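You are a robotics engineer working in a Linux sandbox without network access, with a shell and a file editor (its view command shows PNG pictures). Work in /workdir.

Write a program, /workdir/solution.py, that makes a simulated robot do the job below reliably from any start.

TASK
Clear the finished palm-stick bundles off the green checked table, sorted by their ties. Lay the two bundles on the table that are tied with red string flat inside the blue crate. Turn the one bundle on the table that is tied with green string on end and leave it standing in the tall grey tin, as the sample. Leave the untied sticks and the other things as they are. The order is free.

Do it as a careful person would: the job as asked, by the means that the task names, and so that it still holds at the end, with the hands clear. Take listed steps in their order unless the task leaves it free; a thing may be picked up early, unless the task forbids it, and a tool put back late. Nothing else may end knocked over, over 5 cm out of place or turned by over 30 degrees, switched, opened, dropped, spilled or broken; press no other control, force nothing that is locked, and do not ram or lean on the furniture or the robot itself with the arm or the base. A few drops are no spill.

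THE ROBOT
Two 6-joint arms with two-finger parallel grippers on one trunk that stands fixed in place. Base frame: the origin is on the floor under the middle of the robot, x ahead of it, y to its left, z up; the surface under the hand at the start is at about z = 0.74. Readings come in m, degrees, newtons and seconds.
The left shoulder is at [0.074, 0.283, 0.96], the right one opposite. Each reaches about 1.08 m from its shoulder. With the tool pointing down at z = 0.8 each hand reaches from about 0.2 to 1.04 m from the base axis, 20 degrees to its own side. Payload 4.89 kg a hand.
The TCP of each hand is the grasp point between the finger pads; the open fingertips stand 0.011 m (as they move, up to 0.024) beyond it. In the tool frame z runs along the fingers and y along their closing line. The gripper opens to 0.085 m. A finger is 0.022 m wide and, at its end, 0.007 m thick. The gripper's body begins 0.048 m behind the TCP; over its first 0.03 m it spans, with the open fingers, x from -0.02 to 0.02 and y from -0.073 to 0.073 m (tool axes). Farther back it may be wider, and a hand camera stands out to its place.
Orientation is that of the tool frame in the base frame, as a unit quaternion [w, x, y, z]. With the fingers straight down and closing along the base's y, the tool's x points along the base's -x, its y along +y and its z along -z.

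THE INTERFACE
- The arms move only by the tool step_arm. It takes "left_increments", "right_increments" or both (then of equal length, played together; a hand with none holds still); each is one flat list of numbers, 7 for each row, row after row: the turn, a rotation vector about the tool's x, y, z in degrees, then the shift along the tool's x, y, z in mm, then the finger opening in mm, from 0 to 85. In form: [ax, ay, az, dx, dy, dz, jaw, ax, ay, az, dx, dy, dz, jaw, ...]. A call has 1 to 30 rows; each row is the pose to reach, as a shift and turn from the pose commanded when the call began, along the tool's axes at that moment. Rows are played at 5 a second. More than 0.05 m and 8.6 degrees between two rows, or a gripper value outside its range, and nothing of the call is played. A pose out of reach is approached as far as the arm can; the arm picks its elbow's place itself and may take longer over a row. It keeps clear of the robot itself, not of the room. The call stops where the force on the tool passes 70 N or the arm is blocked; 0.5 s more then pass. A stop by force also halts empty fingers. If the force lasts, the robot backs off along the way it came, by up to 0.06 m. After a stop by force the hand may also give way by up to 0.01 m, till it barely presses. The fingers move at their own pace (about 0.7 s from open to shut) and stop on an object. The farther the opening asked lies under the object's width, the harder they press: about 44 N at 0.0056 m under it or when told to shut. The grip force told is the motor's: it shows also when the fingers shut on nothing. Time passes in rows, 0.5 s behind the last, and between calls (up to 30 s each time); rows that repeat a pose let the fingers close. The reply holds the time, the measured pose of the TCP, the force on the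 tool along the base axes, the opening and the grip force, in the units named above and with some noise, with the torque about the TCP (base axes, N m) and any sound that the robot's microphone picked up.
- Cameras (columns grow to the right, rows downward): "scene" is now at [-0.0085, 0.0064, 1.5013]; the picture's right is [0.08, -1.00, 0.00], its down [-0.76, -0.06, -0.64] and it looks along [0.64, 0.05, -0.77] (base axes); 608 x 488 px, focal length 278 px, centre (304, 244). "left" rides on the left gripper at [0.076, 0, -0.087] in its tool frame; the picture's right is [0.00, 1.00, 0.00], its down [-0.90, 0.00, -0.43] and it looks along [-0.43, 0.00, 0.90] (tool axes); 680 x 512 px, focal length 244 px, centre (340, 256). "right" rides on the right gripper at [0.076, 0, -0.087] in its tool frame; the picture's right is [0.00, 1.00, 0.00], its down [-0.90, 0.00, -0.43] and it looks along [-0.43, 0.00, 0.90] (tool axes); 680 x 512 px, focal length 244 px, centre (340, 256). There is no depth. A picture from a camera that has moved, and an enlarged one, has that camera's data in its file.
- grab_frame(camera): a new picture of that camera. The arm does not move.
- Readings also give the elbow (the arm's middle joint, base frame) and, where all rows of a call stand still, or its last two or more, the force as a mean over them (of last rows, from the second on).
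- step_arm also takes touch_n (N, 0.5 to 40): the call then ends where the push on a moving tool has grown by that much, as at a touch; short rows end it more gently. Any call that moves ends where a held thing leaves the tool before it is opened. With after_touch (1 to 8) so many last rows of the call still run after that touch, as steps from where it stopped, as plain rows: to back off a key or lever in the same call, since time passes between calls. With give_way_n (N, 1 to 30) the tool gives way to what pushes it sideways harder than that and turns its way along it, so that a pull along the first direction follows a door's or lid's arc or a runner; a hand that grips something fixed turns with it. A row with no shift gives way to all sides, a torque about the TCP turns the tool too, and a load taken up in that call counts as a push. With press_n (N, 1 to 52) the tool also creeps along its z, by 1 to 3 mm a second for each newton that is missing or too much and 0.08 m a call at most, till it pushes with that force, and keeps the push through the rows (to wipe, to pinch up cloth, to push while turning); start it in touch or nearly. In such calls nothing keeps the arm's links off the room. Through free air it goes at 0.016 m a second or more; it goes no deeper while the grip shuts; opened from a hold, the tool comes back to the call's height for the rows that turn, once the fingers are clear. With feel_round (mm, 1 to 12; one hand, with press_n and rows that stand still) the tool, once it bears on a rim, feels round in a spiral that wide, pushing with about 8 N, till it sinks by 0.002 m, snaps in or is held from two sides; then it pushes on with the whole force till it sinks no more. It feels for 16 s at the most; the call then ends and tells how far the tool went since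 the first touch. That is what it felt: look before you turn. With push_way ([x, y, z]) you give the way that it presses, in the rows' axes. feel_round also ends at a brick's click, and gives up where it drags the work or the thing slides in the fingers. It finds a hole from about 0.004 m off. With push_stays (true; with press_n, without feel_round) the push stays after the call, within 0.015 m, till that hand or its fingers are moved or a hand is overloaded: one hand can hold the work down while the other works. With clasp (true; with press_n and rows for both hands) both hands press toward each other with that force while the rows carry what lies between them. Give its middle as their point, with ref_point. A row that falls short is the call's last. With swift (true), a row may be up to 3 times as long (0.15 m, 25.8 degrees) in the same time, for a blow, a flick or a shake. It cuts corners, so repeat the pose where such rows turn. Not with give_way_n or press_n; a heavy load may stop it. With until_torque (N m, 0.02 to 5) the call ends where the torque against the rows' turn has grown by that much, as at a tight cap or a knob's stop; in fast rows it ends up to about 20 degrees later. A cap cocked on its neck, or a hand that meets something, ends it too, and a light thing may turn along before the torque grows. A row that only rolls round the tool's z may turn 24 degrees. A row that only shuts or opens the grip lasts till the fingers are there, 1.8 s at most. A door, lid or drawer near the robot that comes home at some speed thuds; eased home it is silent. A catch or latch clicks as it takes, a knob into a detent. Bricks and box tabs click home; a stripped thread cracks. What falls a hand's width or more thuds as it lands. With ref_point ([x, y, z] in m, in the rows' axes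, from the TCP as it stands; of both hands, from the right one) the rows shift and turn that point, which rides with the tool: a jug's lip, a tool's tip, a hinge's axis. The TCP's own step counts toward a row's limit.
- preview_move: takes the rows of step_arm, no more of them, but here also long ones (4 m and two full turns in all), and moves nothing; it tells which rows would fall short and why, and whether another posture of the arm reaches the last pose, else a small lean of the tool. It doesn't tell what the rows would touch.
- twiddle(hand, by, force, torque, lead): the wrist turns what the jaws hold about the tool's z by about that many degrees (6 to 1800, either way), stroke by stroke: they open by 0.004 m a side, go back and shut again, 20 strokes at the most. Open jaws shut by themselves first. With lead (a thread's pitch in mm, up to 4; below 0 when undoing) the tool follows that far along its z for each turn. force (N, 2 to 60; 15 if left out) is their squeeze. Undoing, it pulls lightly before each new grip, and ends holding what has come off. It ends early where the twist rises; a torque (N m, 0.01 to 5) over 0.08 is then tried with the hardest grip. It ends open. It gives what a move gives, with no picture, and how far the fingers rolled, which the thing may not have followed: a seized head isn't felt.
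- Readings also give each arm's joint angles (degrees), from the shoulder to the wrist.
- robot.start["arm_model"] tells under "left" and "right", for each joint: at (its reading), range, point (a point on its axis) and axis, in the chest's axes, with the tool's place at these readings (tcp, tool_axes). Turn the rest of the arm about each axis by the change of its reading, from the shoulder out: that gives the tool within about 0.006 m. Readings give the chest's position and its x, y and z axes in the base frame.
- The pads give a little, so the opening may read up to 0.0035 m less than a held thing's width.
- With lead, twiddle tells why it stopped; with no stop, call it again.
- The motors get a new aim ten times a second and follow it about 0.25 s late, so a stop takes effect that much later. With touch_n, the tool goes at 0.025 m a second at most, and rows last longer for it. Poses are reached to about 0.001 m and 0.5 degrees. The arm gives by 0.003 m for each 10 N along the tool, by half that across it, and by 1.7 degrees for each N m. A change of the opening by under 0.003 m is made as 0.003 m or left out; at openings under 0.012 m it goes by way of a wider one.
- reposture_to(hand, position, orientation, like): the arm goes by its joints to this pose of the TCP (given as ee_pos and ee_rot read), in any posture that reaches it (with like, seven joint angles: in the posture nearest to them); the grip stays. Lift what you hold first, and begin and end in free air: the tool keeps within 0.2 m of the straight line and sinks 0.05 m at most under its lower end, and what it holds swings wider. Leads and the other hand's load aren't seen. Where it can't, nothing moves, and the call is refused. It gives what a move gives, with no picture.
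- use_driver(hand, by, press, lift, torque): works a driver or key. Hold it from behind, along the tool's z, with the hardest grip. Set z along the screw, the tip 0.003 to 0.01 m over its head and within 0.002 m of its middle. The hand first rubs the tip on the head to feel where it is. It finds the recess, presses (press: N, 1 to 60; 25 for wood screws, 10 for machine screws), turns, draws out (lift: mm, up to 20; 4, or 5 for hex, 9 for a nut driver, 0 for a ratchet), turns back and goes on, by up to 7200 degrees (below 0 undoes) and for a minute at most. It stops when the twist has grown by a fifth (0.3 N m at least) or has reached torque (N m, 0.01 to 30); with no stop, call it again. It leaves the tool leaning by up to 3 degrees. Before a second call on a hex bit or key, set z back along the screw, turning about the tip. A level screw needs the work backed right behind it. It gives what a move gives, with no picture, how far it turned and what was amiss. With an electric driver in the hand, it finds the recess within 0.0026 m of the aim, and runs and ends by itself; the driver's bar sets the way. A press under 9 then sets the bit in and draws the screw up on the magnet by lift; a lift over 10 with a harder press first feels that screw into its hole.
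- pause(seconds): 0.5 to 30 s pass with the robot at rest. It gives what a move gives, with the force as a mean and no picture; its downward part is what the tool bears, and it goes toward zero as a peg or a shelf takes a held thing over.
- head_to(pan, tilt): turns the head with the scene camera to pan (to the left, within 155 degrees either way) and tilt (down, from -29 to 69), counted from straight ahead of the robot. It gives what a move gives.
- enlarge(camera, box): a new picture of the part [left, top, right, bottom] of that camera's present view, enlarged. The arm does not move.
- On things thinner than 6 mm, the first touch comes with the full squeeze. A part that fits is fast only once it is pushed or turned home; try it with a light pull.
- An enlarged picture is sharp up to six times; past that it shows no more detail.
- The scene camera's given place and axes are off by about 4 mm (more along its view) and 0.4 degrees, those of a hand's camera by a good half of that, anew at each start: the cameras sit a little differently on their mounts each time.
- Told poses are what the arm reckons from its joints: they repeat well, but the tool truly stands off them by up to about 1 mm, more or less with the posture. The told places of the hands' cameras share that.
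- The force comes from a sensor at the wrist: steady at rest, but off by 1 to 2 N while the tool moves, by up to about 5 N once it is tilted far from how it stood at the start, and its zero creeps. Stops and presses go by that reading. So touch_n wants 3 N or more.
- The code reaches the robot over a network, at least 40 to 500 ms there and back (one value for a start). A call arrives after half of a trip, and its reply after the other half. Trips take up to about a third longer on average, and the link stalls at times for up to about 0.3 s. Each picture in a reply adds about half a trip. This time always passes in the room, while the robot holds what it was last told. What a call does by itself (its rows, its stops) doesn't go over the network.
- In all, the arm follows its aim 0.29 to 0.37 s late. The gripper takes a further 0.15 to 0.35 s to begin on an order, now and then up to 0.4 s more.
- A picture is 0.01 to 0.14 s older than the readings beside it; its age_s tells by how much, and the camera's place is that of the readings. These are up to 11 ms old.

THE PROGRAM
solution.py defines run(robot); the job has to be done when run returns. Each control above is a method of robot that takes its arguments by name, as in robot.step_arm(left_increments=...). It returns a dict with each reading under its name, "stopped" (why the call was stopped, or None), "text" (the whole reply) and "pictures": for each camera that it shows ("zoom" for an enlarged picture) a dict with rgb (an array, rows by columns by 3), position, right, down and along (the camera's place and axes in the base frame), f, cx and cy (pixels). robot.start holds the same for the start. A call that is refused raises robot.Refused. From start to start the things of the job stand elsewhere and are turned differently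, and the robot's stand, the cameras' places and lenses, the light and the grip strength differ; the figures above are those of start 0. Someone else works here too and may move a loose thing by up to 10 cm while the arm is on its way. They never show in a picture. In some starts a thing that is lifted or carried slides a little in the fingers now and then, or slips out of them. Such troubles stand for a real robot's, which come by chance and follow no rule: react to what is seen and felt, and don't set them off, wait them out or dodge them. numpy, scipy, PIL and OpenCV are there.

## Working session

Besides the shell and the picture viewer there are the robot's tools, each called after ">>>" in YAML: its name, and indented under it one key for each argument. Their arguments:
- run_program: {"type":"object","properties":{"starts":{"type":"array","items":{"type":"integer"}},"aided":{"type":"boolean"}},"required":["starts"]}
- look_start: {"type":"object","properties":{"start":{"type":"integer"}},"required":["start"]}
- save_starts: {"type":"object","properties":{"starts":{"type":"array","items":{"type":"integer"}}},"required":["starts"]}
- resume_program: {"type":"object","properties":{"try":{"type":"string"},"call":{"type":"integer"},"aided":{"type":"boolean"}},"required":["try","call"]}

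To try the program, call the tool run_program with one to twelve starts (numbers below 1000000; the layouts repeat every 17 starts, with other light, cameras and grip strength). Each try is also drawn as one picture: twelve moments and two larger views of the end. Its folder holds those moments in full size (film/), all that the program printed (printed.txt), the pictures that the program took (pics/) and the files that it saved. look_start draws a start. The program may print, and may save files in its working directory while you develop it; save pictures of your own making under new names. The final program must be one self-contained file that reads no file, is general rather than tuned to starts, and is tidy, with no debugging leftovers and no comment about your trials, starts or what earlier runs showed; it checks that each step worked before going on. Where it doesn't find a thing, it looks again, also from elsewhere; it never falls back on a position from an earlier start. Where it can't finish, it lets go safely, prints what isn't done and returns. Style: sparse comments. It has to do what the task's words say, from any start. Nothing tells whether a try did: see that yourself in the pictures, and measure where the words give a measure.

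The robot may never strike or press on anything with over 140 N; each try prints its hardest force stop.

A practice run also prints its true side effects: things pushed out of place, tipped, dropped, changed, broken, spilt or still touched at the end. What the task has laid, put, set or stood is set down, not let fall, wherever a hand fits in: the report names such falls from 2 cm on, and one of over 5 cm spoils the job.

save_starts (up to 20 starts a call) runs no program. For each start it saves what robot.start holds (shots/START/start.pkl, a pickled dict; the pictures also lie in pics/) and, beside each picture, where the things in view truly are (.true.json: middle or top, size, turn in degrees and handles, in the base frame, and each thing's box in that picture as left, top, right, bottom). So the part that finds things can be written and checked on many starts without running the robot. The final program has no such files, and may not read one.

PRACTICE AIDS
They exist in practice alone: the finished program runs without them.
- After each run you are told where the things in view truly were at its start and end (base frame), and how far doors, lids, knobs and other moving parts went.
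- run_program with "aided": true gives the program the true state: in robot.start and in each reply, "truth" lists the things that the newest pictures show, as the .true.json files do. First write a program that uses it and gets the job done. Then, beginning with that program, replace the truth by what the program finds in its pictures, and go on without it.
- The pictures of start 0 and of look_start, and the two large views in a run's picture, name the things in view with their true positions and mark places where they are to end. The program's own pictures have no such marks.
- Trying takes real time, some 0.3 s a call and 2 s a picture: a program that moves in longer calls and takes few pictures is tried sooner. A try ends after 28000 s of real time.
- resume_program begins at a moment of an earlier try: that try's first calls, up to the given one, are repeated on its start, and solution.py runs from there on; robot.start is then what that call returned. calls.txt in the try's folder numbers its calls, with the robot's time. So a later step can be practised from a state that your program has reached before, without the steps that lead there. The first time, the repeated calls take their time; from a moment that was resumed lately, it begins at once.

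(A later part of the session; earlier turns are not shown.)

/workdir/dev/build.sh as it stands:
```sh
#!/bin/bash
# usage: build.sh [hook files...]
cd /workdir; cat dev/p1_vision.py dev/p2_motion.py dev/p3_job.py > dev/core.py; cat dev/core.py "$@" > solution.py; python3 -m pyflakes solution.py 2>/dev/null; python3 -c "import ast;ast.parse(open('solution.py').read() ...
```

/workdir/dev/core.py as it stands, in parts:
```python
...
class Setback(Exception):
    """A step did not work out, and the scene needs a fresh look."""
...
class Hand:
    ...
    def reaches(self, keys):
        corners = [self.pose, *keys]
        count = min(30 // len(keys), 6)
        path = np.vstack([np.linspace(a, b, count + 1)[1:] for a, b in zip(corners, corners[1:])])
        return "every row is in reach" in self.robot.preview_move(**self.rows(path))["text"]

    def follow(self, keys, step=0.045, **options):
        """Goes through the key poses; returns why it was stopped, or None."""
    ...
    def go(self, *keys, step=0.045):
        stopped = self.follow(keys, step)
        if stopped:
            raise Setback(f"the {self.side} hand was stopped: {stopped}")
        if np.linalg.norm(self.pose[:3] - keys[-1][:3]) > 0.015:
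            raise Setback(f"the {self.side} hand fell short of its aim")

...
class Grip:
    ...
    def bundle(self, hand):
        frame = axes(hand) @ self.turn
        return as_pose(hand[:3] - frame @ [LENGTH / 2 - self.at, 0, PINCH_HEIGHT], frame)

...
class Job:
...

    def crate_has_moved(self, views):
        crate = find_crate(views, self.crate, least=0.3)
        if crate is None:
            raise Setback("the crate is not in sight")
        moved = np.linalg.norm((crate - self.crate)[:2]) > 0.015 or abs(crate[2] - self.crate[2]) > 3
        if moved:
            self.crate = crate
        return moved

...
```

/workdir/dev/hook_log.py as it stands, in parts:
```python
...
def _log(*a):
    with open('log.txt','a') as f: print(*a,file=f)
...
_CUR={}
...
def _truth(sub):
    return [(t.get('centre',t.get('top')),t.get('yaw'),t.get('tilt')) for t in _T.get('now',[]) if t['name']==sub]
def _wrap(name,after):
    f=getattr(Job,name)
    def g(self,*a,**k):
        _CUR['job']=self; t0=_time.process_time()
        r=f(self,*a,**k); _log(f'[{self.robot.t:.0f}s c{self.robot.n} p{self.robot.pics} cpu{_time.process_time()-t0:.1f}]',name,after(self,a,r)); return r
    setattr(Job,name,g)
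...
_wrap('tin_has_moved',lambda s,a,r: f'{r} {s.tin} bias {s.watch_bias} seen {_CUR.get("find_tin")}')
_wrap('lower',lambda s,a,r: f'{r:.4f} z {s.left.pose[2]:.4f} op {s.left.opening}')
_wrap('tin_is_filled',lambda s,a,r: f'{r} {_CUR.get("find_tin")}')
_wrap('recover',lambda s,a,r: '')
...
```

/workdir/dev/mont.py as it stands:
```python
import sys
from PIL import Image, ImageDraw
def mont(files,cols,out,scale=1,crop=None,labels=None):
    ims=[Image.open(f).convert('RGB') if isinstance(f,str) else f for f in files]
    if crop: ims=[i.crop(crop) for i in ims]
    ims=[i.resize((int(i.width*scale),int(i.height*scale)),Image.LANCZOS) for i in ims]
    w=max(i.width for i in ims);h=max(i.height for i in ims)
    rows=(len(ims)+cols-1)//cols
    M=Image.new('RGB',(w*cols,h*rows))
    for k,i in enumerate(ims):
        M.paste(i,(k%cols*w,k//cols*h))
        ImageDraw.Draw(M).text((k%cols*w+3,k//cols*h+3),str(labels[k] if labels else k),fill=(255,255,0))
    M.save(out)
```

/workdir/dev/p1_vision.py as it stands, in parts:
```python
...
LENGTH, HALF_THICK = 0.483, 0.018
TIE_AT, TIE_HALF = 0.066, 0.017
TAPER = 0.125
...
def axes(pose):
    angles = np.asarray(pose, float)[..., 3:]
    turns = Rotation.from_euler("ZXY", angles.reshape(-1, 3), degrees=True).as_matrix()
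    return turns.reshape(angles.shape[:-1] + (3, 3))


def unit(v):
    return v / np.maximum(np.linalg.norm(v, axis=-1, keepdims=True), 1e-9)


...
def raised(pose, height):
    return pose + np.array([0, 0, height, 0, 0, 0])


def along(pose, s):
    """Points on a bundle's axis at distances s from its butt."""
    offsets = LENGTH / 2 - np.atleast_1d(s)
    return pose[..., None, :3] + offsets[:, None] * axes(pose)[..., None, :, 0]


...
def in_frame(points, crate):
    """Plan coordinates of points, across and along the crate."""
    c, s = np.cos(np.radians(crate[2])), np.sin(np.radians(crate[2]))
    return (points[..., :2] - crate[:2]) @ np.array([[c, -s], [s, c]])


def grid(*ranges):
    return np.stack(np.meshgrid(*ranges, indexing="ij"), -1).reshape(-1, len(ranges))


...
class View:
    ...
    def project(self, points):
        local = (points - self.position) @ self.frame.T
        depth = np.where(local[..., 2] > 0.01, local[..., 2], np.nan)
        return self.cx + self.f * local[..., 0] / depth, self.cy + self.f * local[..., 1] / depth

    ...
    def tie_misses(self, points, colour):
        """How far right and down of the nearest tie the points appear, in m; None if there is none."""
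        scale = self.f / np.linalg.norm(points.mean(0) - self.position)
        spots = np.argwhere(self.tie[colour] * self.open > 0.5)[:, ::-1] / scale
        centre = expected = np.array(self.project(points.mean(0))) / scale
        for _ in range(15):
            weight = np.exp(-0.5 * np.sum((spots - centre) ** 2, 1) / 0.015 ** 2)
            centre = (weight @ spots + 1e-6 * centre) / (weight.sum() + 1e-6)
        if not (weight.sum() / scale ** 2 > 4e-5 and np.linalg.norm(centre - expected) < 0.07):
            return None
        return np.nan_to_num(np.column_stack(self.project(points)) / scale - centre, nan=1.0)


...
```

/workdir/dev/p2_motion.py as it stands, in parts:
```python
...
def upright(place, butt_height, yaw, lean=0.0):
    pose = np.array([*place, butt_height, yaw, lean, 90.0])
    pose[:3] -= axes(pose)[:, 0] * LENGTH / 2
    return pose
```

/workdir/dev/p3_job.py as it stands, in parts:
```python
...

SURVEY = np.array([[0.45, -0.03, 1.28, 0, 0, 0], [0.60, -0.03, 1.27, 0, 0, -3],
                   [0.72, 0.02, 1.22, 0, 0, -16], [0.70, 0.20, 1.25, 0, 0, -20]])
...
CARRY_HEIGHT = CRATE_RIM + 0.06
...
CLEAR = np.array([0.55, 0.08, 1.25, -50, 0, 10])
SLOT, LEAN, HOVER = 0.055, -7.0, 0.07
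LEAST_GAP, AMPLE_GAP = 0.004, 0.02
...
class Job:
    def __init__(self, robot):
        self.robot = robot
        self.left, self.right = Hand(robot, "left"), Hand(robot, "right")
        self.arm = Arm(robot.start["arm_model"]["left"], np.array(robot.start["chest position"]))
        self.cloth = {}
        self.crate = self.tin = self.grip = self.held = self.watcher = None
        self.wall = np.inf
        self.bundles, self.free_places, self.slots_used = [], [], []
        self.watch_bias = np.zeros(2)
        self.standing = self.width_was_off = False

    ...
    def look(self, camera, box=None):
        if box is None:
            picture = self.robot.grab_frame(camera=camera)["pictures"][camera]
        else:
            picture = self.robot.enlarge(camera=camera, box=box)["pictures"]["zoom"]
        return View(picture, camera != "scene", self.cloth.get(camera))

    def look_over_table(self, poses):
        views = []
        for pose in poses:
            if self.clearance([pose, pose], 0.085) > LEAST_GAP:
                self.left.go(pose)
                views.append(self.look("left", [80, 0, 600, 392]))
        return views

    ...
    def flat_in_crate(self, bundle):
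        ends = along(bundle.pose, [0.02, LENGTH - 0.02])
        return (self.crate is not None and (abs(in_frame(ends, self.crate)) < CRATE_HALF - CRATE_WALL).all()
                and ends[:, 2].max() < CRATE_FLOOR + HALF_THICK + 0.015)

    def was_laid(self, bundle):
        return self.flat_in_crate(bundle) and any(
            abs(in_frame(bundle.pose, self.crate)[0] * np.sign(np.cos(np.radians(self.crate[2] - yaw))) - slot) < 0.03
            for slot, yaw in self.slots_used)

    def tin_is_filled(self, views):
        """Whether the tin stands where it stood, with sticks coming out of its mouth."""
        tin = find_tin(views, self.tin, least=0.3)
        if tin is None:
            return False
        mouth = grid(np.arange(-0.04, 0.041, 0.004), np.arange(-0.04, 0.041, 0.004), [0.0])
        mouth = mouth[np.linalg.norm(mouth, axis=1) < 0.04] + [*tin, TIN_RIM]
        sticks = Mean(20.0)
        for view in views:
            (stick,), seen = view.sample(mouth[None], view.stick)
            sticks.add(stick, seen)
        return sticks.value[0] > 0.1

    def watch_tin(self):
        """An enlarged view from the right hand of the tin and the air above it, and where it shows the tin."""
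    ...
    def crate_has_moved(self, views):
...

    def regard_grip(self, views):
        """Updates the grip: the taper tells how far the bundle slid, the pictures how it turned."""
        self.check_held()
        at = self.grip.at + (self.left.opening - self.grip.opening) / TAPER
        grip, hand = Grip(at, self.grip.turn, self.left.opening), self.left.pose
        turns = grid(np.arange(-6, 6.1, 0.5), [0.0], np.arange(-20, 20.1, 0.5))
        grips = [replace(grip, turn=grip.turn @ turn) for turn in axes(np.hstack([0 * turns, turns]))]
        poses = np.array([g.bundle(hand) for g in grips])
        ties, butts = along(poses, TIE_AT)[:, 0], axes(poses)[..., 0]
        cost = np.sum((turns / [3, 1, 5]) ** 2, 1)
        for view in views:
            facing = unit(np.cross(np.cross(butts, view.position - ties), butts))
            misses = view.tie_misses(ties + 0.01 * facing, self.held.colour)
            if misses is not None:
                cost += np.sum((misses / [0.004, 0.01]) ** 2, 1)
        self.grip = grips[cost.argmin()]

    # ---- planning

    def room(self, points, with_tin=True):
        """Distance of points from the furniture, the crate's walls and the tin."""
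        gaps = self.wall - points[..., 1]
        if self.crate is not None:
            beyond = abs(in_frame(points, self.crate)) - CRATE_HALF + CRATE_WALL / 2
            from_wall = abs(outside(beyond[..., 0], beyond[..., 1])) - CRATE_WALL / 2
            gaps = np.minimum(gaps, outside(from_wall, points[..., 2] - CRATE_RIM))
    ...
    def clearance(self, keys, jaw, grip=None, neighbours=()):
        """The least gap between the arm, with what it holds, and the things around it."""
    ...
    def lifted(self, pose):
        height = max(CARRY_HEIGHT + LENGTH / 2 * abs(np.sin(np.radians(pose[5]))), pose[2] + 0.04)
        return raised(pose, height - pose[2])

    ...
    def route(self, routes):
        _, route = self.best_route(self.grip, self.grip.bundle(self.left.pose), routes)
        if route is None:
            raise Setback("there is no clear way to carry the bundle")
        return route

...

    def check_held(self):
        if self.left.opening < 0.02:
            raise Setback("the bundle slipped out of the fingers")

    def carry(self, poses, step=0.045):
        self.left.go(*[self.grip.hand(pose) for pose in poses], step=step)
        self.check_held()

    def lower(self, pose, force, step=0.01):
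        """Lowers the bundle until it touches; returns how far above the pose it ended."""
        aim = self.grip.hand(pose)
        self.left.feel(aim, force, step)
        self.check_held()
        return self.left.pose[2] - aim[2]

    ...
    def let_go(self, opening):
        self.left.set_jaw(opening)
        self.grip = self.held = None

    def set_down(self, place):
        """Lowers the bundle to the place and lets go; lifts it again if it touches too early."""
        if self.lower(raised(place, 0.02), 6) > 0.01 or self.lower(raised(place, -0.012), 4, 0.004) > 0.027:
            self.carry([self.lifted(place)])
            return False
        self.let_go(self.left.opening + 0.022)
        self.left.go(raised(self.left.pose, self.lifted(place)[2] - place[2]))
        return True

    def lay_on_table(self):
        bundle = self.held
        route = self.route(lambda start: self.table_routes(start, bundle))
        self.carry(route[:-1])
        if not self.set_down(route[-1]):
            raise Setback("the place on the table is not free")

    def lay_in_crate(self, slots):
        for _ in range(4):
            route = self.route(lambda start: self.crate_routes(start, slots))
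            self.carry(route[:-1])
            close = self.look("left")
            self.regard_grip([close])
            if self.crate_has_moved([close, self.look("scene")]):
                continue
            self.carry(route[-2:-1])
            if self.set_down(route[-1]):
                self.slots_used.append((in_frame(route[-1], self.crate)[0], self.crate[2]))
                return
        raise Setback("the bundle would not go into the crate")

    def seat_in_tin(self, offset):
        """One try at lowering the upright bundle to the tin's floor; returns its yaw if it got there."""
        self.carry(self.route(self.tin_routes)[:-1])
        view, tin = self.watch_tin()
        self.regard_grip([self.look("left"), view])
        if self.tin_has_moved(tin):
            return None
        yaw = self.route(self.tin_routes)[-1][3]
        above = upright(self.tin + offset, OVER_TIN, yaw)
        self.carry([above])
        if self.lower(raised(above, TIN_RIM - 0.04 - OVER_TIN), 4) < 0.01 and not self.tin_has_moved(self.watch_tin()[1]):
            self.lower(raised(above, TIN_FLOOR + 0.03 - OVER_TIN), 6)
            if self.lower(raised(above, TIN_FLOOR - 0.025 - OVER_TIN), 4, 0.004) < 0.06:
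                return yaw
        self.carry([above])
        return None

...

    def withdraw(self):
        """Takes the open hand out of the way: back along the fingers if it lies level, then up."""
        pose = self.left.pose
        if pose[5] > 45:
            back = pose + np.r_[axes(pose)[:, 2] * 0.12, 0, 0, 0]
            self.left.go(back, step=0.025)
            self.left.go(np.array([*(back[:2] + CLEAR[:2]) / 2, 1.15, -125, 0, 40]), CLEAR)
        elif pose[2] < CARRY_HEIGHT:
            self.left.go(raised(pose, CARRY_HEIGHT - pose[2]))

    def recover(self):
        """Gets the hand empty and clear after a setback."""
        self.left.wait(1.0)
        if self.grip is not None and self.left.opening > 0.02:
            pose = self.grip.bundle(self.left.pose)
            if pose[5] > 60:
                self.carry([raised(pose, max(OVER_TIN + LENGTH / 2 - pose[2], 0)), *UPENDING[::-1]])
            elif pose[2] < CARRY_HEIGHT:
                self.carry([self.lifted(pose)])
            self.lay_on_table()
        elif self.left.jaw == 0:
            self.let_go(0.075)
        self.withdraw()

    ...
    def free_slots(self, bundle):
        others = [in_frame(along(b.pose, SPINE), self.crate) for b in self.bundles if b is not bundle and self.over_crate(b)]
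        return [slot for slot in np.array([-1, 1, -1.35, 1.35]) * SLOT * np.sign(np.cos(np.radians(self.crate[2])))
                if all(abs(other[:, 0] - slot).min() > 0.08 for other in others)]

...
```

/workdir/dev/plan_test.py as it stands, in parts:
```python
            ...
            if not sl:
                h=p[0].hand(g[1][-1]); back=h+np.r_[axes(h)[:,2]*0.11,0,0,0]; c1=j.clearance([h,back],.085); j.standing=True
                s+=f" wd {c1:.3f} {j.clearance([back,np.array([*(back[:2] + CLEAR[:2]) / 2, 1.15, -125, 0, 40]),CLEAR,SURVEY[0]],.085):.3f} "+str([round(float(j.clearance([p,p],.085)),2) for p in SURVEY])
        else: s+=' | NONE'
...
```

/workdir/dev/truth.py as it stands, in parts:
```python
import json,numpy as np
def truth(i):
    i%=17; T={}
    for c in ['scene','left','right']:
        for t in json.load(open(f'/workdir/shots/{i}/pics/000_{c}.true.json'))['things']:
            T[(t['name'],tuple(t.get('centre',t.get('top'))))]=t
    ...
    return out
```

View /tmp/m.png

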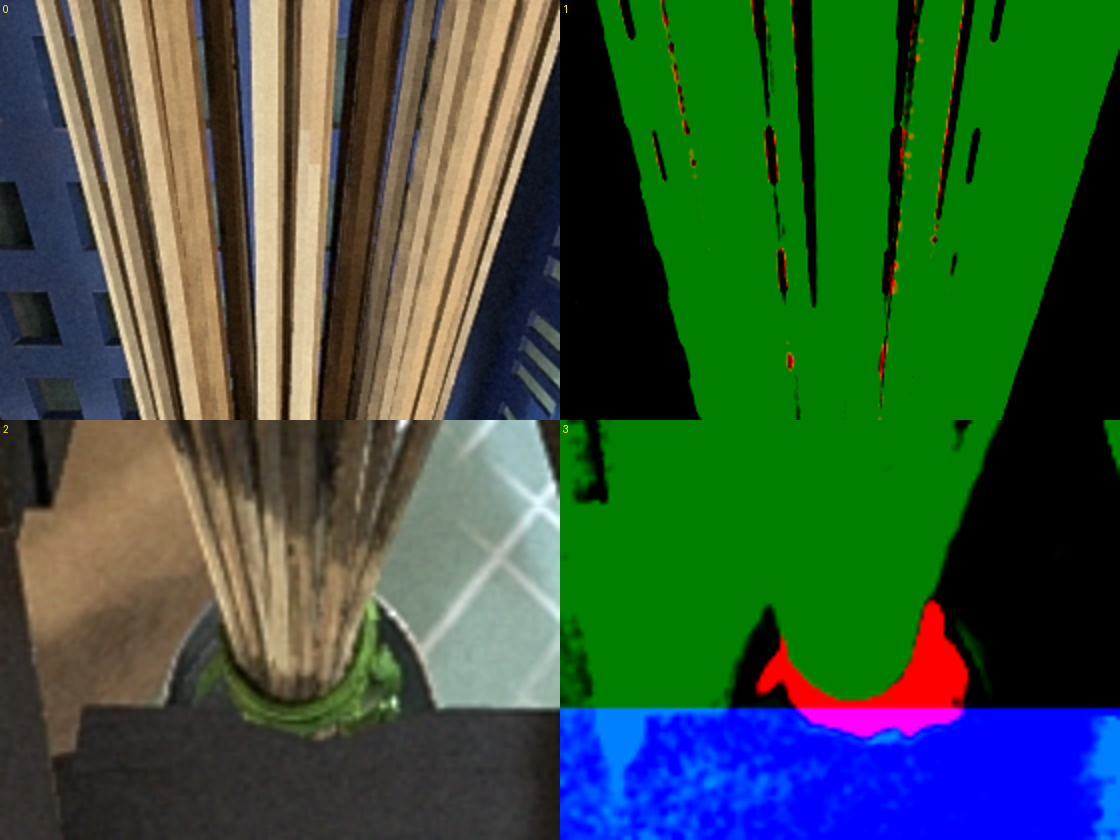

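```bash
cd /workdir && for i in 1 2 3 4 5 6 7 8; do echo == $i; grep -h "regard\|lower\|crate_has\|tin_is" runs/012_start10$i/log.txt | sed 's/\[[0-9]*s c[^]]*\] //; s/regard_grip.*true.*, \([0-9]*\))\]/tilt \1/; s/ op 0.*//; s/crate_has_moved//; s/array//' | tr '\n' '|' | cut -c1-900; echo; done; grep survey runs/012_start10[48]/log.txt | cut -c40-260
```

```text
== 1
tilt 0| False [ 0.378 -0.039 -0.033] seen (([ 0.378, -0.035,  0.6  ]), 0.5)|lower 0.0002 z 0.7992|lower 0.0121 z 0.7791|tilt 3| False [ 0.378 -0.039  0.059] seen (([ 0.378, -0.035,  0.71 ]), 0.5)|lower -0.0002 z 0.7988|lower 0.0248 z 0.7918|tilt 0| False [ 0.377 -0.039  0.008] seen (([ 0.38 , -0.036,  0.21 ]), 0.62)|lower 0.0006 z 0.7996|lower 0.0121 z 0.7791|tilt 5| False [ 0.378 -0.039  0.094] seen (([ 0.378, -0.035,  0.582]), 0.5)|lower 0.0005 z 0.7995|lower 0.0206 z 0.7876|tilt 90|lower 0.0003 z 1.1453|lower 0.0001 z 1.0321|lower 0.0189 z 0.9959|

== 2
tilt 1| False [ 0.432  0.003 -0.228] seen (([0.433, 0.002, 0.6  ]), 0.56)|lower 0.0001 z 0.7991|lower 0.0133 z 0.7803|tilt 0| False [ 0.432  0.004 -0.15 ] seen (([0.425, 0.002, 0.176]), 0.52)|lower -0.0004 z 0.7986|lower 0.0122 z 0.7792|tilt 89|lower 0.0005 z 1.1359|lower 0.0000 z 1.0224|lower 0.0203 z 0.9877|tin_is_filled True (([0.936, 0.476]), 0.8)|

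== 3
tilt 0| False [ 0.477 -0.039  0.03 ] seen (([ 0.479, -0.035, -0.38 ]), 0.57)|lower -0.0003 z 0.7987|lower 0.0128 z 0.7798|tilt 2| False [ 0.477 -0.038 -0.028] seen (([ 0.48 , -0.035,  0.407]), 0.59)|lower -0.0006 z 0.7984|lower 0.0188 z 0.7858|tilt 90|lower 0.0007 z 1.1457|lower -0.0006 z 1.0314|lower 0.0205 z 0.9975|tin_is_filled True (([0.814, 0.454]), 0.84)|

== 4
tilt 0| False [ 0.378 -0.036  0.199] seen (([ 0.383, -0.041,  0.2  ]), 0.49)|lower -0.0001 z 0.7989|lower 0.0120 z 0.7790|tilt 0| False [ 0.377 -0.036  0.289] seen (([ 0.376, -0.041, -0.822]), 0.6)|lower 0.0004 z 0.7994|lower 0.0123 z 0.7793|tilt 90|lower 0.0353 z 1.1803|tilt 94|lower 0.0352 z 1.1802|tilt 95|lower 0.0376 z 1.1826|tilt 95|lower -0.0004 z 1.1446|lower 0.0003 z 1.0323|lower 0.0240 z 1.0010|tin_is_filled True (([0.794, 0.478]), 0.82)|

== 5
tilt 2| False [ 0.429 -0.036 -0.178] seen (([ 0.429, -0.047,  0.065]), 0.53)|lower -0.0003 z 0.7987|lower 0.0154 z 0.7824|tilt 1| False [ 0.429 -0.036 -0.156] seen (([ 0.429, -0.047, -0.071]), 0.6)|lower -0.0004 z 0.7986|lower 0.0123 z 0.7793|tilt 89|lower 0.0004 z 1.1334|lower -0.0006 z 1.0194|lower 0.0259 z 0.9909|tin_is_filled True (([0.88 , 0.478]), 0.73)|

== 6
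tilt 5| False [ 0.432 -0.037  0.202] seen (([ 0.427, -0.044, -0.145]), 0.56)|lower -0.0002 z 0.7988|lower 0.0156 z 0.7826|tilt 1| False [ 0.432 -0.037  0.212] seen (([ 0.425, -0.044,  0.499]), 0.66)|lower 0.0000 z 0.7990|lower 0.0138 z 0.7808|tilt 89|lower 0.0002 z 1.1388|lower 0.0001 z 1.0257|lower 0.0170 z 0.9876|tin_is_filled True (([0.72, 0.48]), 0.83)|

== 7
tilt 0| False [ 0.467  0.048 -0.484] seen (([ 0.463,  0.043, -0.055]), 0.53)|lower -0.0005 z 0.7985|lower 0.0121 z 0.7791|tilt 0| False [ 0.467  0.048 -0.502] seen (([ 0.471,  0.042, -0.184]), 0.61)|lower 0.0002 z 0.7992|lower 0.0124 z 0.7794|tilt 90|lower 0.0004 z 1.1454|lower 0.0002 z 1.0322|lower 0.0215 z 0.9985|tin_is_filled True (([0.787, 0.449]), 0.76)|

== 8
tilt 0| False [ 0.428 -0.041  0.387] seen (([ 0.428, -0.033, -0.961]), 0.48)|lower 0.0004 z 0.7994|lower 0.0123 z 0.7793|tilt 0| False [ 0.428 -0.041  0.435] seen (([ 0.424, -0.033, -0.089]), 0.51)|lower -0.0005 z 0.7985|lower 0.0148 z 0.7818|tilt 90|lower 0.0005 z 1.1455|lower -0.0005 z 1.0315|lower 0.0249 z 1.0019|tin_is_filled True (([0.844, 0.474]), 0.82)|

pu6.1] survey crate [ 0.378 -0.036  0.199] tin [0.795 0.479] wall 0.555 standing False red[0.802 0.311 0.758][0.2 0. ]1.35 red[0.804 0.183 0.758][-0.3  0. ]1.16 green[0.822 0.044 0.758][9. 0.]1.28
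cpu5.1] survey crate [ 0.377 -0.036  0.289] tin [0.794 0.479] wall 0.550 standing False red[0.802 0.311 0.758][0.2 0. ]1.34 red[ 0.319 -0.035  0.77 ][-90.9   0. ]1.15 green[0.822 0.044 0.758][9. 0.]1.28
 cpu4.9] survey crate [ 0.378 -0.035  0.191] tin [0.794 0.48 ] wall 0.550 standing False red[ 0.43  -0.029  0.77 ][90.6  0. ]1.30 red[ 0.319 -0.035  0.77 ][-90.9   0. ]1.17 green[0.822 0.044 0.758][9. 0.]1.28
4 cpu4.6] survey crate [ 0.378 -0.036  0.25 ] tin [0.794 0.48 ] wall 0.550 standing True red[ 0.43  -0.029  0.77 ][90.6  0. ]1.30 red[ 0.319 -0.035  0.77 ][-90.7   0. ]1.17
pu6.4] survey crate [ 0.428 -0.041  0.387] tin [0.842 0.475] wall 0.540 standing False red[0.779 0.32  0.758][3.9 0. ]1.33 red[0.852 0.179 0.758][-0.2  0. ]1.08 green[0.872 0.04  0.758][9.4 0. ]1.21
cpu5.6] survey crate [ 0.428 -0.041  0.435] tin [0.842 0.475] wall 0.540 standing False red[0.779 0.321 0.758][3.9 0. ]1.32 red[ 0.372 -0.048  0.77 ][-91.4   0. ]1.14 green[0.872 0.04  0.758][9.3 0. ]1.22
 cpu5.0] survey crate [ 0.428 -0.041  0.306] tin [0.842 0.475] wall 0.540 standing False red[ 0.48  -0.035  0.77 ][90.5  0. ]1.29 red[ 0.371 -0.048  0.77 ][-90.5   0. ]1.14 green[0.872 0.04  0.758][9.2 0. ]1.22
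 cpu4.1] survey crate [ 0.428 -0.041  0.312] tin [0.842 0.475] wall 0.540 standing True red[ 0.48  -0.035  0.77 ][90.4  0. ]1.30 red[ 0.371 -0.048  0.77 ][-90.5   0. ]1.15
```

```bash
cd /workdir
python3 - <<'E'
s=open('dev/p3_job.py').read()
s=s.replace("SURVEY = np.array([[0.45, -0.03, 1.28, 0, 0, 0], [0.60, -0.03, 1.27, 0, 0, -3],","SURVEY = np.array([[0.42, -0.03, 1.28, 0, 0, 0], [0.56, -0.03, 1.28, 0, 0, 0],")
s=s.replace("self.bundles, self.free_places, self.slots_used = [], [], []","self.bundles, self.free_places, self.laid = [], [], []")
s=s.replace("if self.clearance([pose, pose], 0.085) > LEAST_GAP:","if self.clearance([self.left.pose, pose], 0.085) > -LEAST_GAP and self.left.reaches([pose]):")
s=s.replace("if self.clearance([self.left.pose, pose], 0.085) > -LEAST_GAP and","if self.clearance([pose, pose], 0.085) > LEAST_GAP and")
s=s.replace("CRATE_FLOOR + HALF_THICK + 0.015)","CRATE_FLOOR + HALF_THICK + 0.028)")
old=s[s.index("    def was_laid"):s.index("    def tin_is_filled")]
new='''    def was_laid(self, bundle):
        return self.flat_in_crate(bundle) and any(
            np.linalg.norm(bundle.pose[:2] - self.crate[:2] - offset) < 0.04 for offset in self.laid)

'''
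s=s.replace(old,new)
s=s.replace("self.slots_used.append((in_frame(route[-1], self.crate)[0], self.crate[2]))","self.laid.append(route[-1][:2] - self.crate[:2])")
s=s.replace(" * SLOT * np.sign(np.cos(np.radians(self.crate[2])))\n                if all("," * SLOT\n                if all(")
old=s[s.index("    def regard_grip"):s.index("    # ---- planning")]
new='''    def regard_grip(self, view):
        """Updates the grip by where the view shows the held bundle's tie."""
        turns = grid(np.arange(-5, 5.1, 0.5), [0.0], np.arange(-20, 20.1, 0.5))
        grips = [replace(self.grip, turn=self.grip.turn @ turn) for turn in axes(np.hstack([0 * turns, turns]))]
        ties = along(np.array([grip.bundle(self.left.pose) for grip in grips]), TIE_AT)[:, 0]
        misses = view.tie_misses(ties + 0.01 * unit(view.position - ties), self.held.colour)
        if misses is not None:
            self.grip = grips[np.argmin(np.sum((misses / [0.004, 0.015]) ** 2, 1) + np.sum((turns / [2, 1, 4]) ** 2, 1))]

'''
s=s.replace(old,new)
s=s.replace('''            raise Setback("the bundle slipped out of the fingers")
''','''            raise Setback("the bundle slipped out of the fingers")
        slide = (self.left.opening - self.grip.opening) / TAPER
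        self.grip = replace(self.grip, at=self.grip.at + slide, opening=self.left.opening)
''')
s=s.replace('''    def check_held(self):
''','''    def check_held(self):
        """The bundle tapers, so the opening also tells how far it has slid."""
''')
s=s.replace('''            close = self.look("left")
            self.regard_grip([close])
            if self.crate_has_moved([close, self.look("scene")]):
''','''            if self.crate_has_moved([self.look("left"), self.look("scene")]):
''')
s=s.replace('''self.regard_grip([self.look("left"), view])''','''self.regard_grip(view)''')
old=s[s.index("    def set_down"):s.index("    def lay_on_table")]
new='''    def set_down(self, place):
        """Lowers the bundle to the place and lets go; lifts it again if it touches too early."""
        above = self.lower(raised(place, 0.02), 6) + 0.02
        for force in (4, 12):
            if 0.004 < above < 0.06:
                above = self.lower(raised(place, -0.012), force, 0.004) - 0.012
        if above > 0.015:
            self.carry([self.lifted(place)])
            return False
        self.let_go(self.left.opening + 0.022)
        self.left.go(raised(self.left.pose, self.lifted(place)[2] - place[2]))
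        return True

'''
s=s.replace(old,new)
old=s[s.index("    def withdraw"):s.index("    def recover")]
new='''    def withdraw(self):
        """Takes the open hand out of the way: back along the fingers if it lies level, else up."""
        pose = self.left.pose
        if pose[5] > 54:
            back = np.r_[axes(pose)[:, 2], 0, 0, 0]
            self.left.follow([pose + 0.07 * back], step=0.025)
            self.left.go(np.array([*(pose + 0.17 * back)[:3], -135, 0, 50]), CLEAR)
        elif pose[2] < CARRY_HEIGHT:
            self.left.go(raised(pose, CARRY_HEIGHT - pose[2]))

'''
s=s.replace(old,new)
open('dev/p3_job.py','w').write(s)
s=open('dev/plan_test.py').read()
s=s.replace("back=h+np.r_[axes(h)[:,2]*0.11,0,0,0]","back=h+np.r_[axes(h)[:,2]*0.07,0,0,0]; b2=np.array([*(h[:3]+axes(h)[:,2]*.17),-135,0,50])")
s=s.replace("[back,np.array([*(back[:2] + CLEAR[:2]) / 2, 1.15, -125, 0, 40]),CLEAR,SURVEY[0]]","[b2,CLEAR,SURVEY[0]]").replace("j.clearance([h,back],.085)","j.clearance([h,back,b2],.085)")
open('dev/plan_test.py','w').write(s)
s=open('dev/hook_log.py').read()
s=s.replace("op {s.left.opening}')\n_wrap('tin_is","op {s.left.opening} at {s.grip.at:.3f} tq {s.left.reading[\"left_wrist_torque\"]}')\n_wrap('tin_is")
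open('dev/hook_log.py','w').write(s)
E
dev/build.sh dev/hook_log.py; python3 dev/plan_test.py | sed 's/.*n4//' | sort | uniq -c
```

```text
      1  yaw -135 0.0s wd 0.064 0.048 [0.12, 0.17, 0.15, 0.08]
      1  yaw -135 0.0s wd 0.065 0.048 [0.12, 0.17, 0.15, 0.08]
      1  yaw -135 0.0s wd 0.067 0.047 [0.12, 0.17, 0.15, 0.08]
      1  yaw -135 0.0s wd 0.067 0.048 [0.12, 0.17, 0.15, 0.08]
      3  yaw -135 0.0s wd 0.068 0.047 [0.12, 0.17, 0.15, 0.08]
      2  yaw -135 0.0s wd 0.068 0.047 [0.17, 0.22, 0.2, 0.13]
      6  yaw -135 0.0s wd 0.068 0.048 [0.12, 0.17, 0.15, 0.08]
      2  yaw -135 0.0s wd 0.068 0.048 [0.17, 0.22, 0.2, 0.13]
```

>>> run_program:
  starts: [211,212,213,214,215,216,217,218,219,220]

```text
start 211: the program ran to its end; ended at 235 s after 108 calls; force stops 0; side effects: none; picture: runs/013_start211/film.png
truly, at the start (base frame, m): red-tied stick bundle middle [0.906, 0.18, 0.758], turned 90.0 degrees; crate top [0.48, -0.04, 0.752], turned 90.0 degrees; red-tied stick bundle middle [0.906, 0.31, 0.758], turned 90.0 degrees; tied stick bundle middle [0.924, 0.025, 0.759], turned 99.0 degrees; tall stick tin middle [0.902, 0.473, 0.836], turned 16.0 degrees; bundle crate middle [0.48, -0.04, 0.8], turned 90.0 degrees; green raffia roll middle [0.635, 0.455, 0.78], turned 90.0 degrees
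truly, at the end (base frame, m): red-tied stick bundle middle [0.428, -0.049, 0.77], turned 178.0 degrees; crate top [0.48, -0.04, 0.752], turned 90.0 degrees; red-tied stick bundle middle [0.538, -0.035, 0.77], turned 0.0 degrees; tied stick bundle middle [0.938, 0.495, 0.985], turned -76.0 degrees; tall stick tin middle [0.903, 0.473, 0.836], turned 16.0 degrees
Done: red ties in the crate, green tie in the tin.

start 212: the program ran to its end; ended at 202 s after 110 calls; force stops 0; side effects: none; picture: runs/013_start212/film.png
truly, at the start (base frame, m): red-tied stick bundle middle [0.856, 0.23, 0.758], turned 90.0 degrees; crate top [0.43, 0.01, 0.752], turned 90.0 degrees; red-tied stick bundle middle [0.856, 0.36, 0.758], turned 90.0 degrees; tied stick bundle middle [0.874, 0.075, 0.759], turned 99.0 degrees; tall stick tin middle [0.748, 0.497, 0.835], turned 59.0 degrees; bundle crate middle [0.43, 0.01, 0.8], turned 90.0 degrees
truly, at the end (base frame, m): red-tied stick bundle middle [0.483, 0.01, 0.77], turned 0.0 degrees; crate top [0.43, 0.01, 0.752], turned 90.0 degrees; red-tied stick bundle middle [0.373, 0.012, 0.77], turned -180.0 degrees; tied stick bundle middle [0.781, 0.518, 0.987], turned -98.0 degrees; tall stick tin middle [0.748, 0.497, 0.835], turned 59.0 degrees
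Done: red ties in the crate, green tie in the tin.

start 213: the program ran to its end; ended at 201 s after 108 calls; force stops 0; side effects: none; picture: runs/013_start213/film.png
truly, at the start (base frame, m): red-tied stick bundle middle [0.806, 0.18, 0.758], turned 90.0 degrees; crate top [0.38, -0.04, 0.752], turned 90.0 degrees; red-tied stick bundle middle [0.806, 0.31, 0.758], turned 90.0 degrees; tied stick bundle middle [0.824, 0.025, 0.759], turned 99.0 degrees; tall stick tin middle [0.985, 0.457, 0.835], turned 112.0 degrees; bundle crate middle [0.38, -0.04, 0.8], turned 90.0 degrees
truly, at the end (base frame, m): red-tied stick bundle middle [0.325, -0.038, 0.77], turned 1.0 degrees; crate top [0.38, -0.04, 0.752], turned 90.0 degrees; red-tied stick bundle middle [0.435, -0.041, 0.77], turned -180.0 degrees; tied stick bundle middle [0.995, 0.445, 0.988], turned -44.0 degrees; tall stick tin middle [0.985, 0.457, 0.835], turned 112.0 degrees
Done: red ties in the crate, green tie in the tin.

start 214: the program ran to its end; ended at 201 s after 105 calls; force stops 0; side effects: none; picture: runs/013_start214/film.png
truly, at the start (base frame, m): red-tied stick bundle middle [0.806, 0.18, 0.758], turned 90.0 degrees; crate top [0.38, -0.04, 0.752], turned 90.0 degrees; red-tied stick bundle middle [0.806, 0.31, 0.758], turned 90.0 degrees; tied stick bundle middle [0.824, 0.025, 0.759], turned 99.0 degrees; tall stick tin middle [0.947, 0.425, 0.835], turned 93.0 degrees; green raffia roll middle [0.535, 0.455, 0.78], turned 90.0 degrees
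truly, at the end (base frame, m): red-tied stick bundle middle [0.319, -0.045, 0.77], turned -1.0 degrees; crate top [0.38, -0.04, 0.752], turned 90.0 degrees; red-tied stick bundle middle [0.43, -0.046, 0.77], turned 0.0 degrees; tied stick bundle middle [0.927, 0.388, 0.985], turned -20.0 degrees; tall stick tin middle [0.947, 0.425, 0.835], turned 93.0 degrees
Done: red ties in the crate, green tie in the tin.

start 215: the program ran to its end; ended at 216 s after 110 calls; force stops 0; side effects: none; picture: runs/013_start215/film.png
truly, at the start (base frame, m): red-tied stick bundle middle [0.856, 0.23, 0.758], turned 90.0 degrees; crate top [0.43, 0.01, 0.752], turned 90.0 degrees; red-tied stick bundle middle [0.856, 0.36, 0.758], turned 90.0 degrees; tied stick bundle middle [0.874, 0.076, 0.759], turned 99.0 degrees; tall stick tin middle [0.748, 0.507, 0.835], turned -31.0 degrees; bundle crate middle [0.43, 0.01, 0.8], turned 90.0 degrees
truly, at the end (base frame, m): red-tied stick bundle middle [0.376, 0.007, 0.77], turned 178.0 degrees; crate top [0.43, 0.01, 0.752], turned 90.0 degrees; red-tied stick bundle middle [0.487, 0.012, 0.77], turned 0.0 degrees; tied stick bundle middle [0.773, 0.546, 0.98], turned -66.0 degrees; tall stick tin middle [0.748, 0.507, 0.835], turned -31.0 degrees
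Done: red ties in the crate, green tie in the tin.

start 216: the program ran to its end; ended at 210 s after 108 calls; force stops 0; side effects: none; picture: runs/013_start216/film.png
truly, at the start (base frame, m): red-tied stick bundle middle [0.906, 0.23, 0.758], turned 90.0 degrees; crate top [0.48, 0.01, 0.752], turned 90.0 degrees; red-tied stick bundle middle [0.849, 0.389, 0.758], turned 91.0 degrees; tied stick bundle middle [0.924, 0.075, 0.759], turned 99.0 degrees; tall stick tin middle [0.93, 0.513, 0.836], turned -174.0 degrees; bundle crate middle [0.48, 0.01, 0.8], turned 90.0 degrees
truly, at the end (base frame, m): red-tied stick bundle middle [0.536, 0.008, 0.77], turned -2.0 degrees; crate top [0.48, 0.01, 0.752], turned 90.0 degrees; red-tied stick bundle middle [0.425, 0.006, 0.77], turned 0.0 degrees; tied stick bundle middle [0.97, 0.543, 0.98], turned -69.0 degrees; tall stick tin middle [0.932, 0.514, 0.836], turned -174.0 degrees
Done: red ties in the crate, green tie in the tin.

start 217: the program ran to its end; ended at 228 s after 108 calls; force stops 0; side effects: none; picture: runs/013_start217/film.png
truly, at the start (base frame, m): red-tied stick bundle middle [0.906, 0.18, 0.758], turned 90.0 degrees; crate top [0.48, -0.04, 0.752], turned 90.0 degrees; red-tied stick bundle middle [0.906, 0.31, 0.758], turned 90.0 degrees; tied stick bundle middle [0.924, 0.025, 0.759], turned 99.0 degrees; tall stick tin middle [0.998, 0.46, 0.835], turned -141.0 degrees; green raffia roll middle [0.635, 0.455, 0.78], turned 90.0 degrees; bundle crate middle [0.48, -0.04, 0.8], turned 90.0 degrees
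truly, at the end (base frame, m): red-tied stick bundle middle [0.423, -0.04, 0.77], turned -1.0 degrees; crate top [0.48, -0.04, 0.752], turned 90.0 degrees; red-tied stick bundle middle [0.533, -0.036, 0.77], turned -180.0 degrees; tied stick bundle middle [1.011, 0.451, 0.988], turned -45.0 degrees; tall stick tin middle [0.998, 0.46, 0.835], turned -141.0 degrees
Done: red ties in the crate, green tie in the tin.

start 218: the program ran to its end; ended at 226 s after 110 calls; force stops 0; side effects: none; picture: runs/013_start218/film.png
truly, at the start (base frame, m): red-tied stick bundle middle [0.856, 0.18, 0.758], turned 90.0 degrees; crate top [0.43, -0.04, 0.752], turned 90.0 degrees; red-tied stick bundle middle [0.856, 0.31, 0.758], turned 90.0 degrees; tied stick bundle middle [0.874, 0.025, 0.759], turned 99.0 degrees; tall stick tin middle [0.723, 0.437, 0.835], turned 41.0 degrees; green raffia roll middle [0.585, 0.455, 0.78], turned 90.0 degrees; bundle crate middle [0.43, -0.04, 0.8], turned 90.0 degrees
truly, at the end (base frame, m): red-tied stick bundle middle [0.373, -0.04, 0.77], turned -1.0 degrees; crate top [0.43, -0.04, 0.752], turned 90.0 degrees; red-tied stick bundle middle [0.483, -0.037, 0.77], turned -179.0 degrees; tied stick bundle middle [0.73, 0.423, 0.987], turned -45.0 degrees; tall stick tin middle [0.723, 0.437, 0.835], turned 41.0 degrees
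Done: red ties in the crate, green tie in the tin.

start 219: the program ran to its end; ended at 206 s after 108 calls; force stops 0; side effects: none; picture: runs/013_start219/film.png
truly, at the start (base frame, m): red-tied stick bundle middle [0.856, 0.18, 0.758], turned 90.0 degrees; crate top [0.43, -0.04, 0.752], turned 90.0 degrees; red-tied stick bundle middle [0.856, 0.31, 0.758], turned 90.0 degrees; tied stick bundle middle [0.874, 0.025, 0.759], turned 99.0 degrees; tall stick tin middle [0.967, 0.436, 0.835], turned 168.0 degrees; green raffia roll middle [0.585, 0.455, 0.78], turned 90.0 degrees
truly, at the end (base frame, m): red-tied stick bundle middle [0.482, -0.039, 0.77], turned -179.0 degrees; crate top [0.43, -0.04, 0.752], turned 90.0 degrees; red-tied stick bundle middle [0.372, -0.045, 0.77], turned 0.0 degrees; tied stick bundle middle [0.983, 0.422, 0.988], turned -44.0 degrees; tall stick tin middle [0.968, 0.435, 0.836], turned 168.0 degrees
Done: red ties in the crate, green tie in the tin.

start 220: the program ran to its end; ended at 206 s after 109 calls; force stops 0; side effects: none; picture: runs/013_start220/film.png
truly, at the start (base frame, m): red-tied stick bundle middle [0.806, 0.18, 0.758], turned 90.0 degrees; crate top [0.38, -0.04, 0.752], turned 90.0 degrees; red-tied stick bundle middle [0.806, 0.31, 0.758], turned 90.0 degrees; tied stick bundle middle [0.824, 0.025, 0.759], turned 99.0 degrees; tall stick tin middle [0.71, 0.443, 0.835], turned -73.0 degrees; bundle crate middle [0.38, -0.04, 0.8], turned 90.0 degrees; green raffia roll middle [0.535, 0.455, 0.78], turned 90.0 degrees
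truly, at the end (base frame, m): red-tied stick bundle middle [0.323, -0.035, 0.77], turned 179.0 degrees; crate top [0.38, -0.04, 0.752], turned 90.0 degrees; red-tied stick bundle middle [0.433, -0.039, 0.77], turned 0.0 degrees; tied stick bundle middle [0.748, 0.47, 0.979], turned -73.0 degrees; tall stick tin middle [0.71, 0.443, 0.835], turned -74.0 degrees
Done: red ties in the crate, green tie in the tin.
```

```bash
cd /workdir
cp solution.py dev/sol_013.py; ls runs/013_start215/film; python3 - <<'E'
import sys,glob; sys.path.insert(0,'dev')
from mont import mont
from PIL import Image
ims=[]
for s in (215,220,214,219):
    im=Image.open(f'runs/013_start{s}/film.png'); ims.append(im.crop((694,600,1226,1000)))
mont(ims,2,'/tmp/m.png',1.0,labels=[215,220,214,219])
E
grep -h "tie miss\|regard" runs/013*/log.txt | cut -c1-120 | sed 's/\[[0-9]*s c[^]]*\] //' | paste - - ; grep -h -A4 "regard" runs/013*/log.txt | grep "lower" | awk 'NR%2==0' | cut -c20-
```

```text
00_0s.png
01_18s.png
02_34s.png
03_48s.png
04_62s.png
05_87s.png
06_99s.png
07_116s.png
08_131s.png
09_167s.png
10_191s.png
11_216s.png
     tie miss [-0.006  0.006]	regard_grip at 0.255 turn [ 0.5  0.2 23.5] est [   0.908    0.476    1.231 -135.054    0.792   91.
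     tie miss [ 0.004 -0.012]	regard_grip at 0.255 turn [ 0.   0.  20.5] est [   0.746    0.495    1.23  -135.448    0.153   88.
     tie miss [ 0.008 -0.012]	regard_grip at 0.251 turn [-0.5 -0.2 19.5] est [   0.986    0.453    1.234 -135.106   -0.477   87.
     tie miss [ 0.013 -0.02 ]	regard_grip at 0.255 turn [-0.5 -0.2 18. ] est [   0.94     0.423    1.229 -135.05    -0.183   85.
     tie miss [ 0.001 -0.004]	regard_grip at 0.255 turn [ 0.   0.  21.5] est [   0.749    0.508    1.231 -135.395    0.264   89.
     tie miss [ 0.001 -0.011]	regard_grip at 0.255 turn [ 0.5  0.2 21. ] est [   0.93     0.508    1.231 -135.207    0.943   88.
     tie miss [ 0.005 -0.01 ]	regard_grip at 0.255 turn [ 0.  0. 20.] est [   0.995    0.46     1.231 -134.981    0.107   87.887
     tie miss [-0.002 -0.013]	regard_grip at 0.255 turn [ 0.5  0.2 22. ] est [   0.721    0.438    1.231 -135.034    0.496   90.
     tie miss [ 0.004 -0.012]	regard_grip at 0.255 turn [ 0.   0.  20.5] est [   0.966    0.434    1.232 -135.477    0.005   88.
     tie miss [ 0.001 -0.006]	regard_grip at 0.249 turn [ 0.   0.  21.5] est [   0.709    0.447    1.231 -135.276    0.088   89.
0] lower -0.0002 z 1.0318 op 0.052 at 0.255 tq [-0.08, 0.02, 0.05]
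0] lower -0.0002 z 1.0318 op 0.0532 at 0.255 tq [0.42, -0.24, 0.29]
0] lower -0.0002 z 1.0278 op 0.0524 at 0.251 tq [0.07, -0.12, -0.41]
0] lower -0.0002 z 1.0318 op 0.054 at 0.255 tq [-0.4, 0.43, 0.0]
0] lower -0.0004 z 1.0316 op 0.0524 at 0.255 tq [0.18, -0.11, 0.11]
0] lower 0.0001 z 1.0321 op 0.0527 at 0.255 tq [-0.23, 0.18, 0.0]
0] lower -0.0007 z 1.0313 op 0.0532 at 0.255 tq [-0.19, 0.04, -0.59]
0] lower -0.0003 z 1.0317 op 0.0532 at 0.255 tq [-0.15, -0.08, -0.36]
0] lower 0.0001 z 1.0321 op 0.0532 at 0.255 tq [0.13, -0.09, 0.18]
0] lower -0.0002 z 1.0262 op 0.0519 at 0.246 tq [0.24, -0.07, 0.11]
```

View /tmp/m.png

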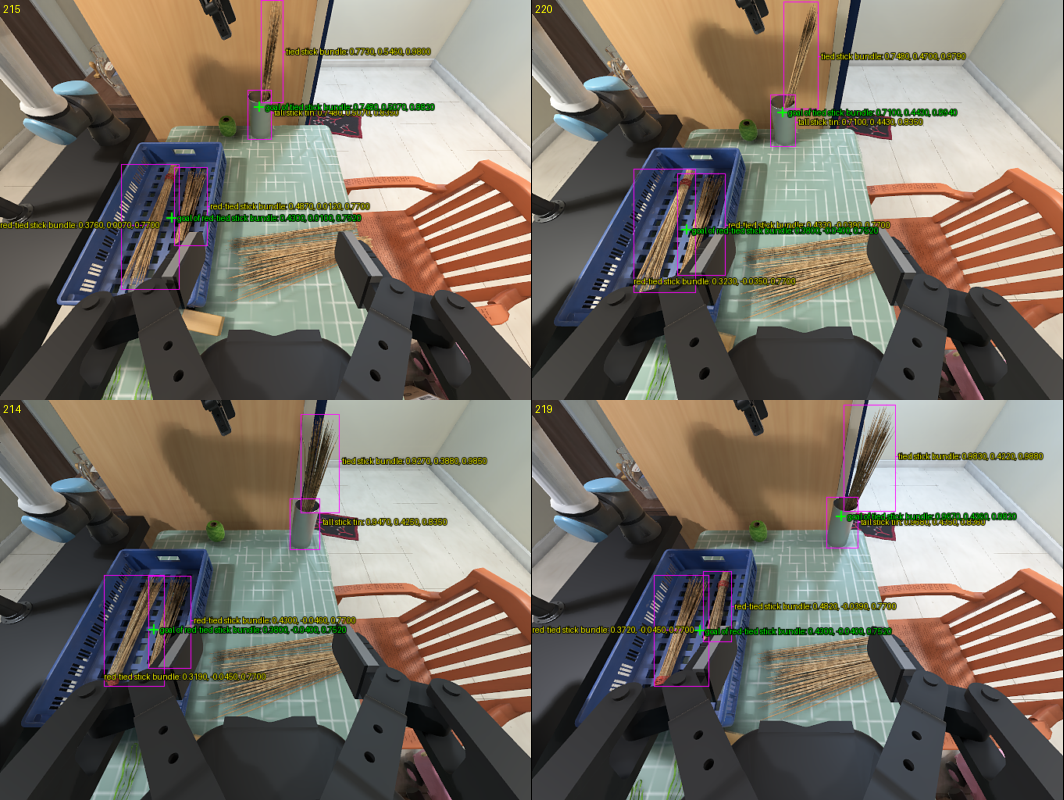

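```bash
cd /workdir && python3 - <<'E'
s=open('dev/p2_motion.py').read()
s=s.replace("pose = np.array([*place, butt_height, yaw, lean, 90.0])","pose = np.array([*place, butt_height, yaw, 0, 90 + lean])")
open('dev/p2_motion.py','w').write(s)
s=open('dev/p1_vision.py').read()
s=s.replace('''How far right and down of the nearest tie''','''How far to the right of the nearest tie''')
s=s.replace("return np.nan_to_num(np.column_stack(self.project(points)) / scale - centre, nan=1.0)","return self.project(points)[0] / scale - centre[0]")
open('dev/p1_vision.py','w').write(s)
s=open('dev/p3_job.py').read()
s=s.replace("SLOT, LEAN, HOVER = 0.055, -7.0, 0.07","SLOT, LEAN, HOVER = 0.055, 7.5, 0.07")
s=s.replace("misses = view.tie_misses(ties + 0.01 * unit(view.position - ties), self.held.colour)","misses = view.tie_misses(ties, self.held.colour)")
s=s.replace("np.argmin(np.sum((misses / [0.004, 0.015]) ** 2, 1) + np.sum(","np.argmin((misses / 0.005) ** 2 + np.sum(")
open('dev/p3_job.py','w').write(s)
E
cat > dev/hook_green.py <<'E'

Job.of_colour=lambda s,c:[b for b in s.bundles if b.colour==c=='green']
_wrap('stand_in_tin',lambda s,a,r: '')
_run2=run
def run(robot):
    _run2(robot)
    j=_CUR['job']; j.watch_tin(); _log('FINAL',_truth("tied stick bundle"),_truth('tall stick tin'))
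E
dev/build.sh dev/hook_log.py dev/hook_green.py;  python3 dev/plan_test.py | sed 's/.*gap//' | cut -c1-60 | sort | uniq -c
```

```text
      1  0.055 0.028 n4 yaw -135 0.0s wd 0.039 0.082 [0.12, 0.17, 0.
      1  0.055 0.029 n4 yaw -135 0.0s wd 0.039 0.077 [0.12, 0.17, 0.
      2  0.055 0.031 n4 yaw -135 0.0s wd 0.036 0.090 [0.17, 0.22, 0.
      1  0.055 0.031 n4 yaw -135 0.0s wd 0.039 0.066 [0.12, 0.17, 0.
      1  0.055 0.031 n4 yaw -135 0.0s wd 0.044 0.085 [0.12, 0.17, 0.
      1  0.055 0.033 n4 yaw -135 0.0s wd 0.037 0.086 [0.12, 0.17, 0.
      1  0.055 0.033 n4 yaw -135 0.0s wd 0.038 0.069 [0.12, 0.17, 0.
      1  0.055 0.033 n4 yaw -135 0.0s wd 0.038 0.073 [0.12, 0.17, 0.
      1  0.055 0.033 n4 yaw -135 0.0s wd 0.038 0.088 [0.12, 0.17, 0.
      1  0.055 0.043 n4 yaw -135 0.0s wd 0.042 0.091 [0.17, 0.22, 0.
      1  0.055 0.044 n4 yaw -135 0.0s wd 0.066 0.091 [0.12, 0.17, 0.
      1  0.055 0.045 n4 yaw -135 0.0s wd 0.046 0.084 [0.12, 0.17, 0.
      1  0.055 0.049 n4 yaw -135 0.0s wd 0.061 0.091 [0.17, 0.22, 0.
      2  0.055 0.049 n4 yaw -135 0.0s wd 0.067 0.091 [0.12, 0.17, 0.
      1  0.055 0.054 n4 yaw -135 0.0s wd 0.067 0.091 [0.12, 0.17, 0.
```

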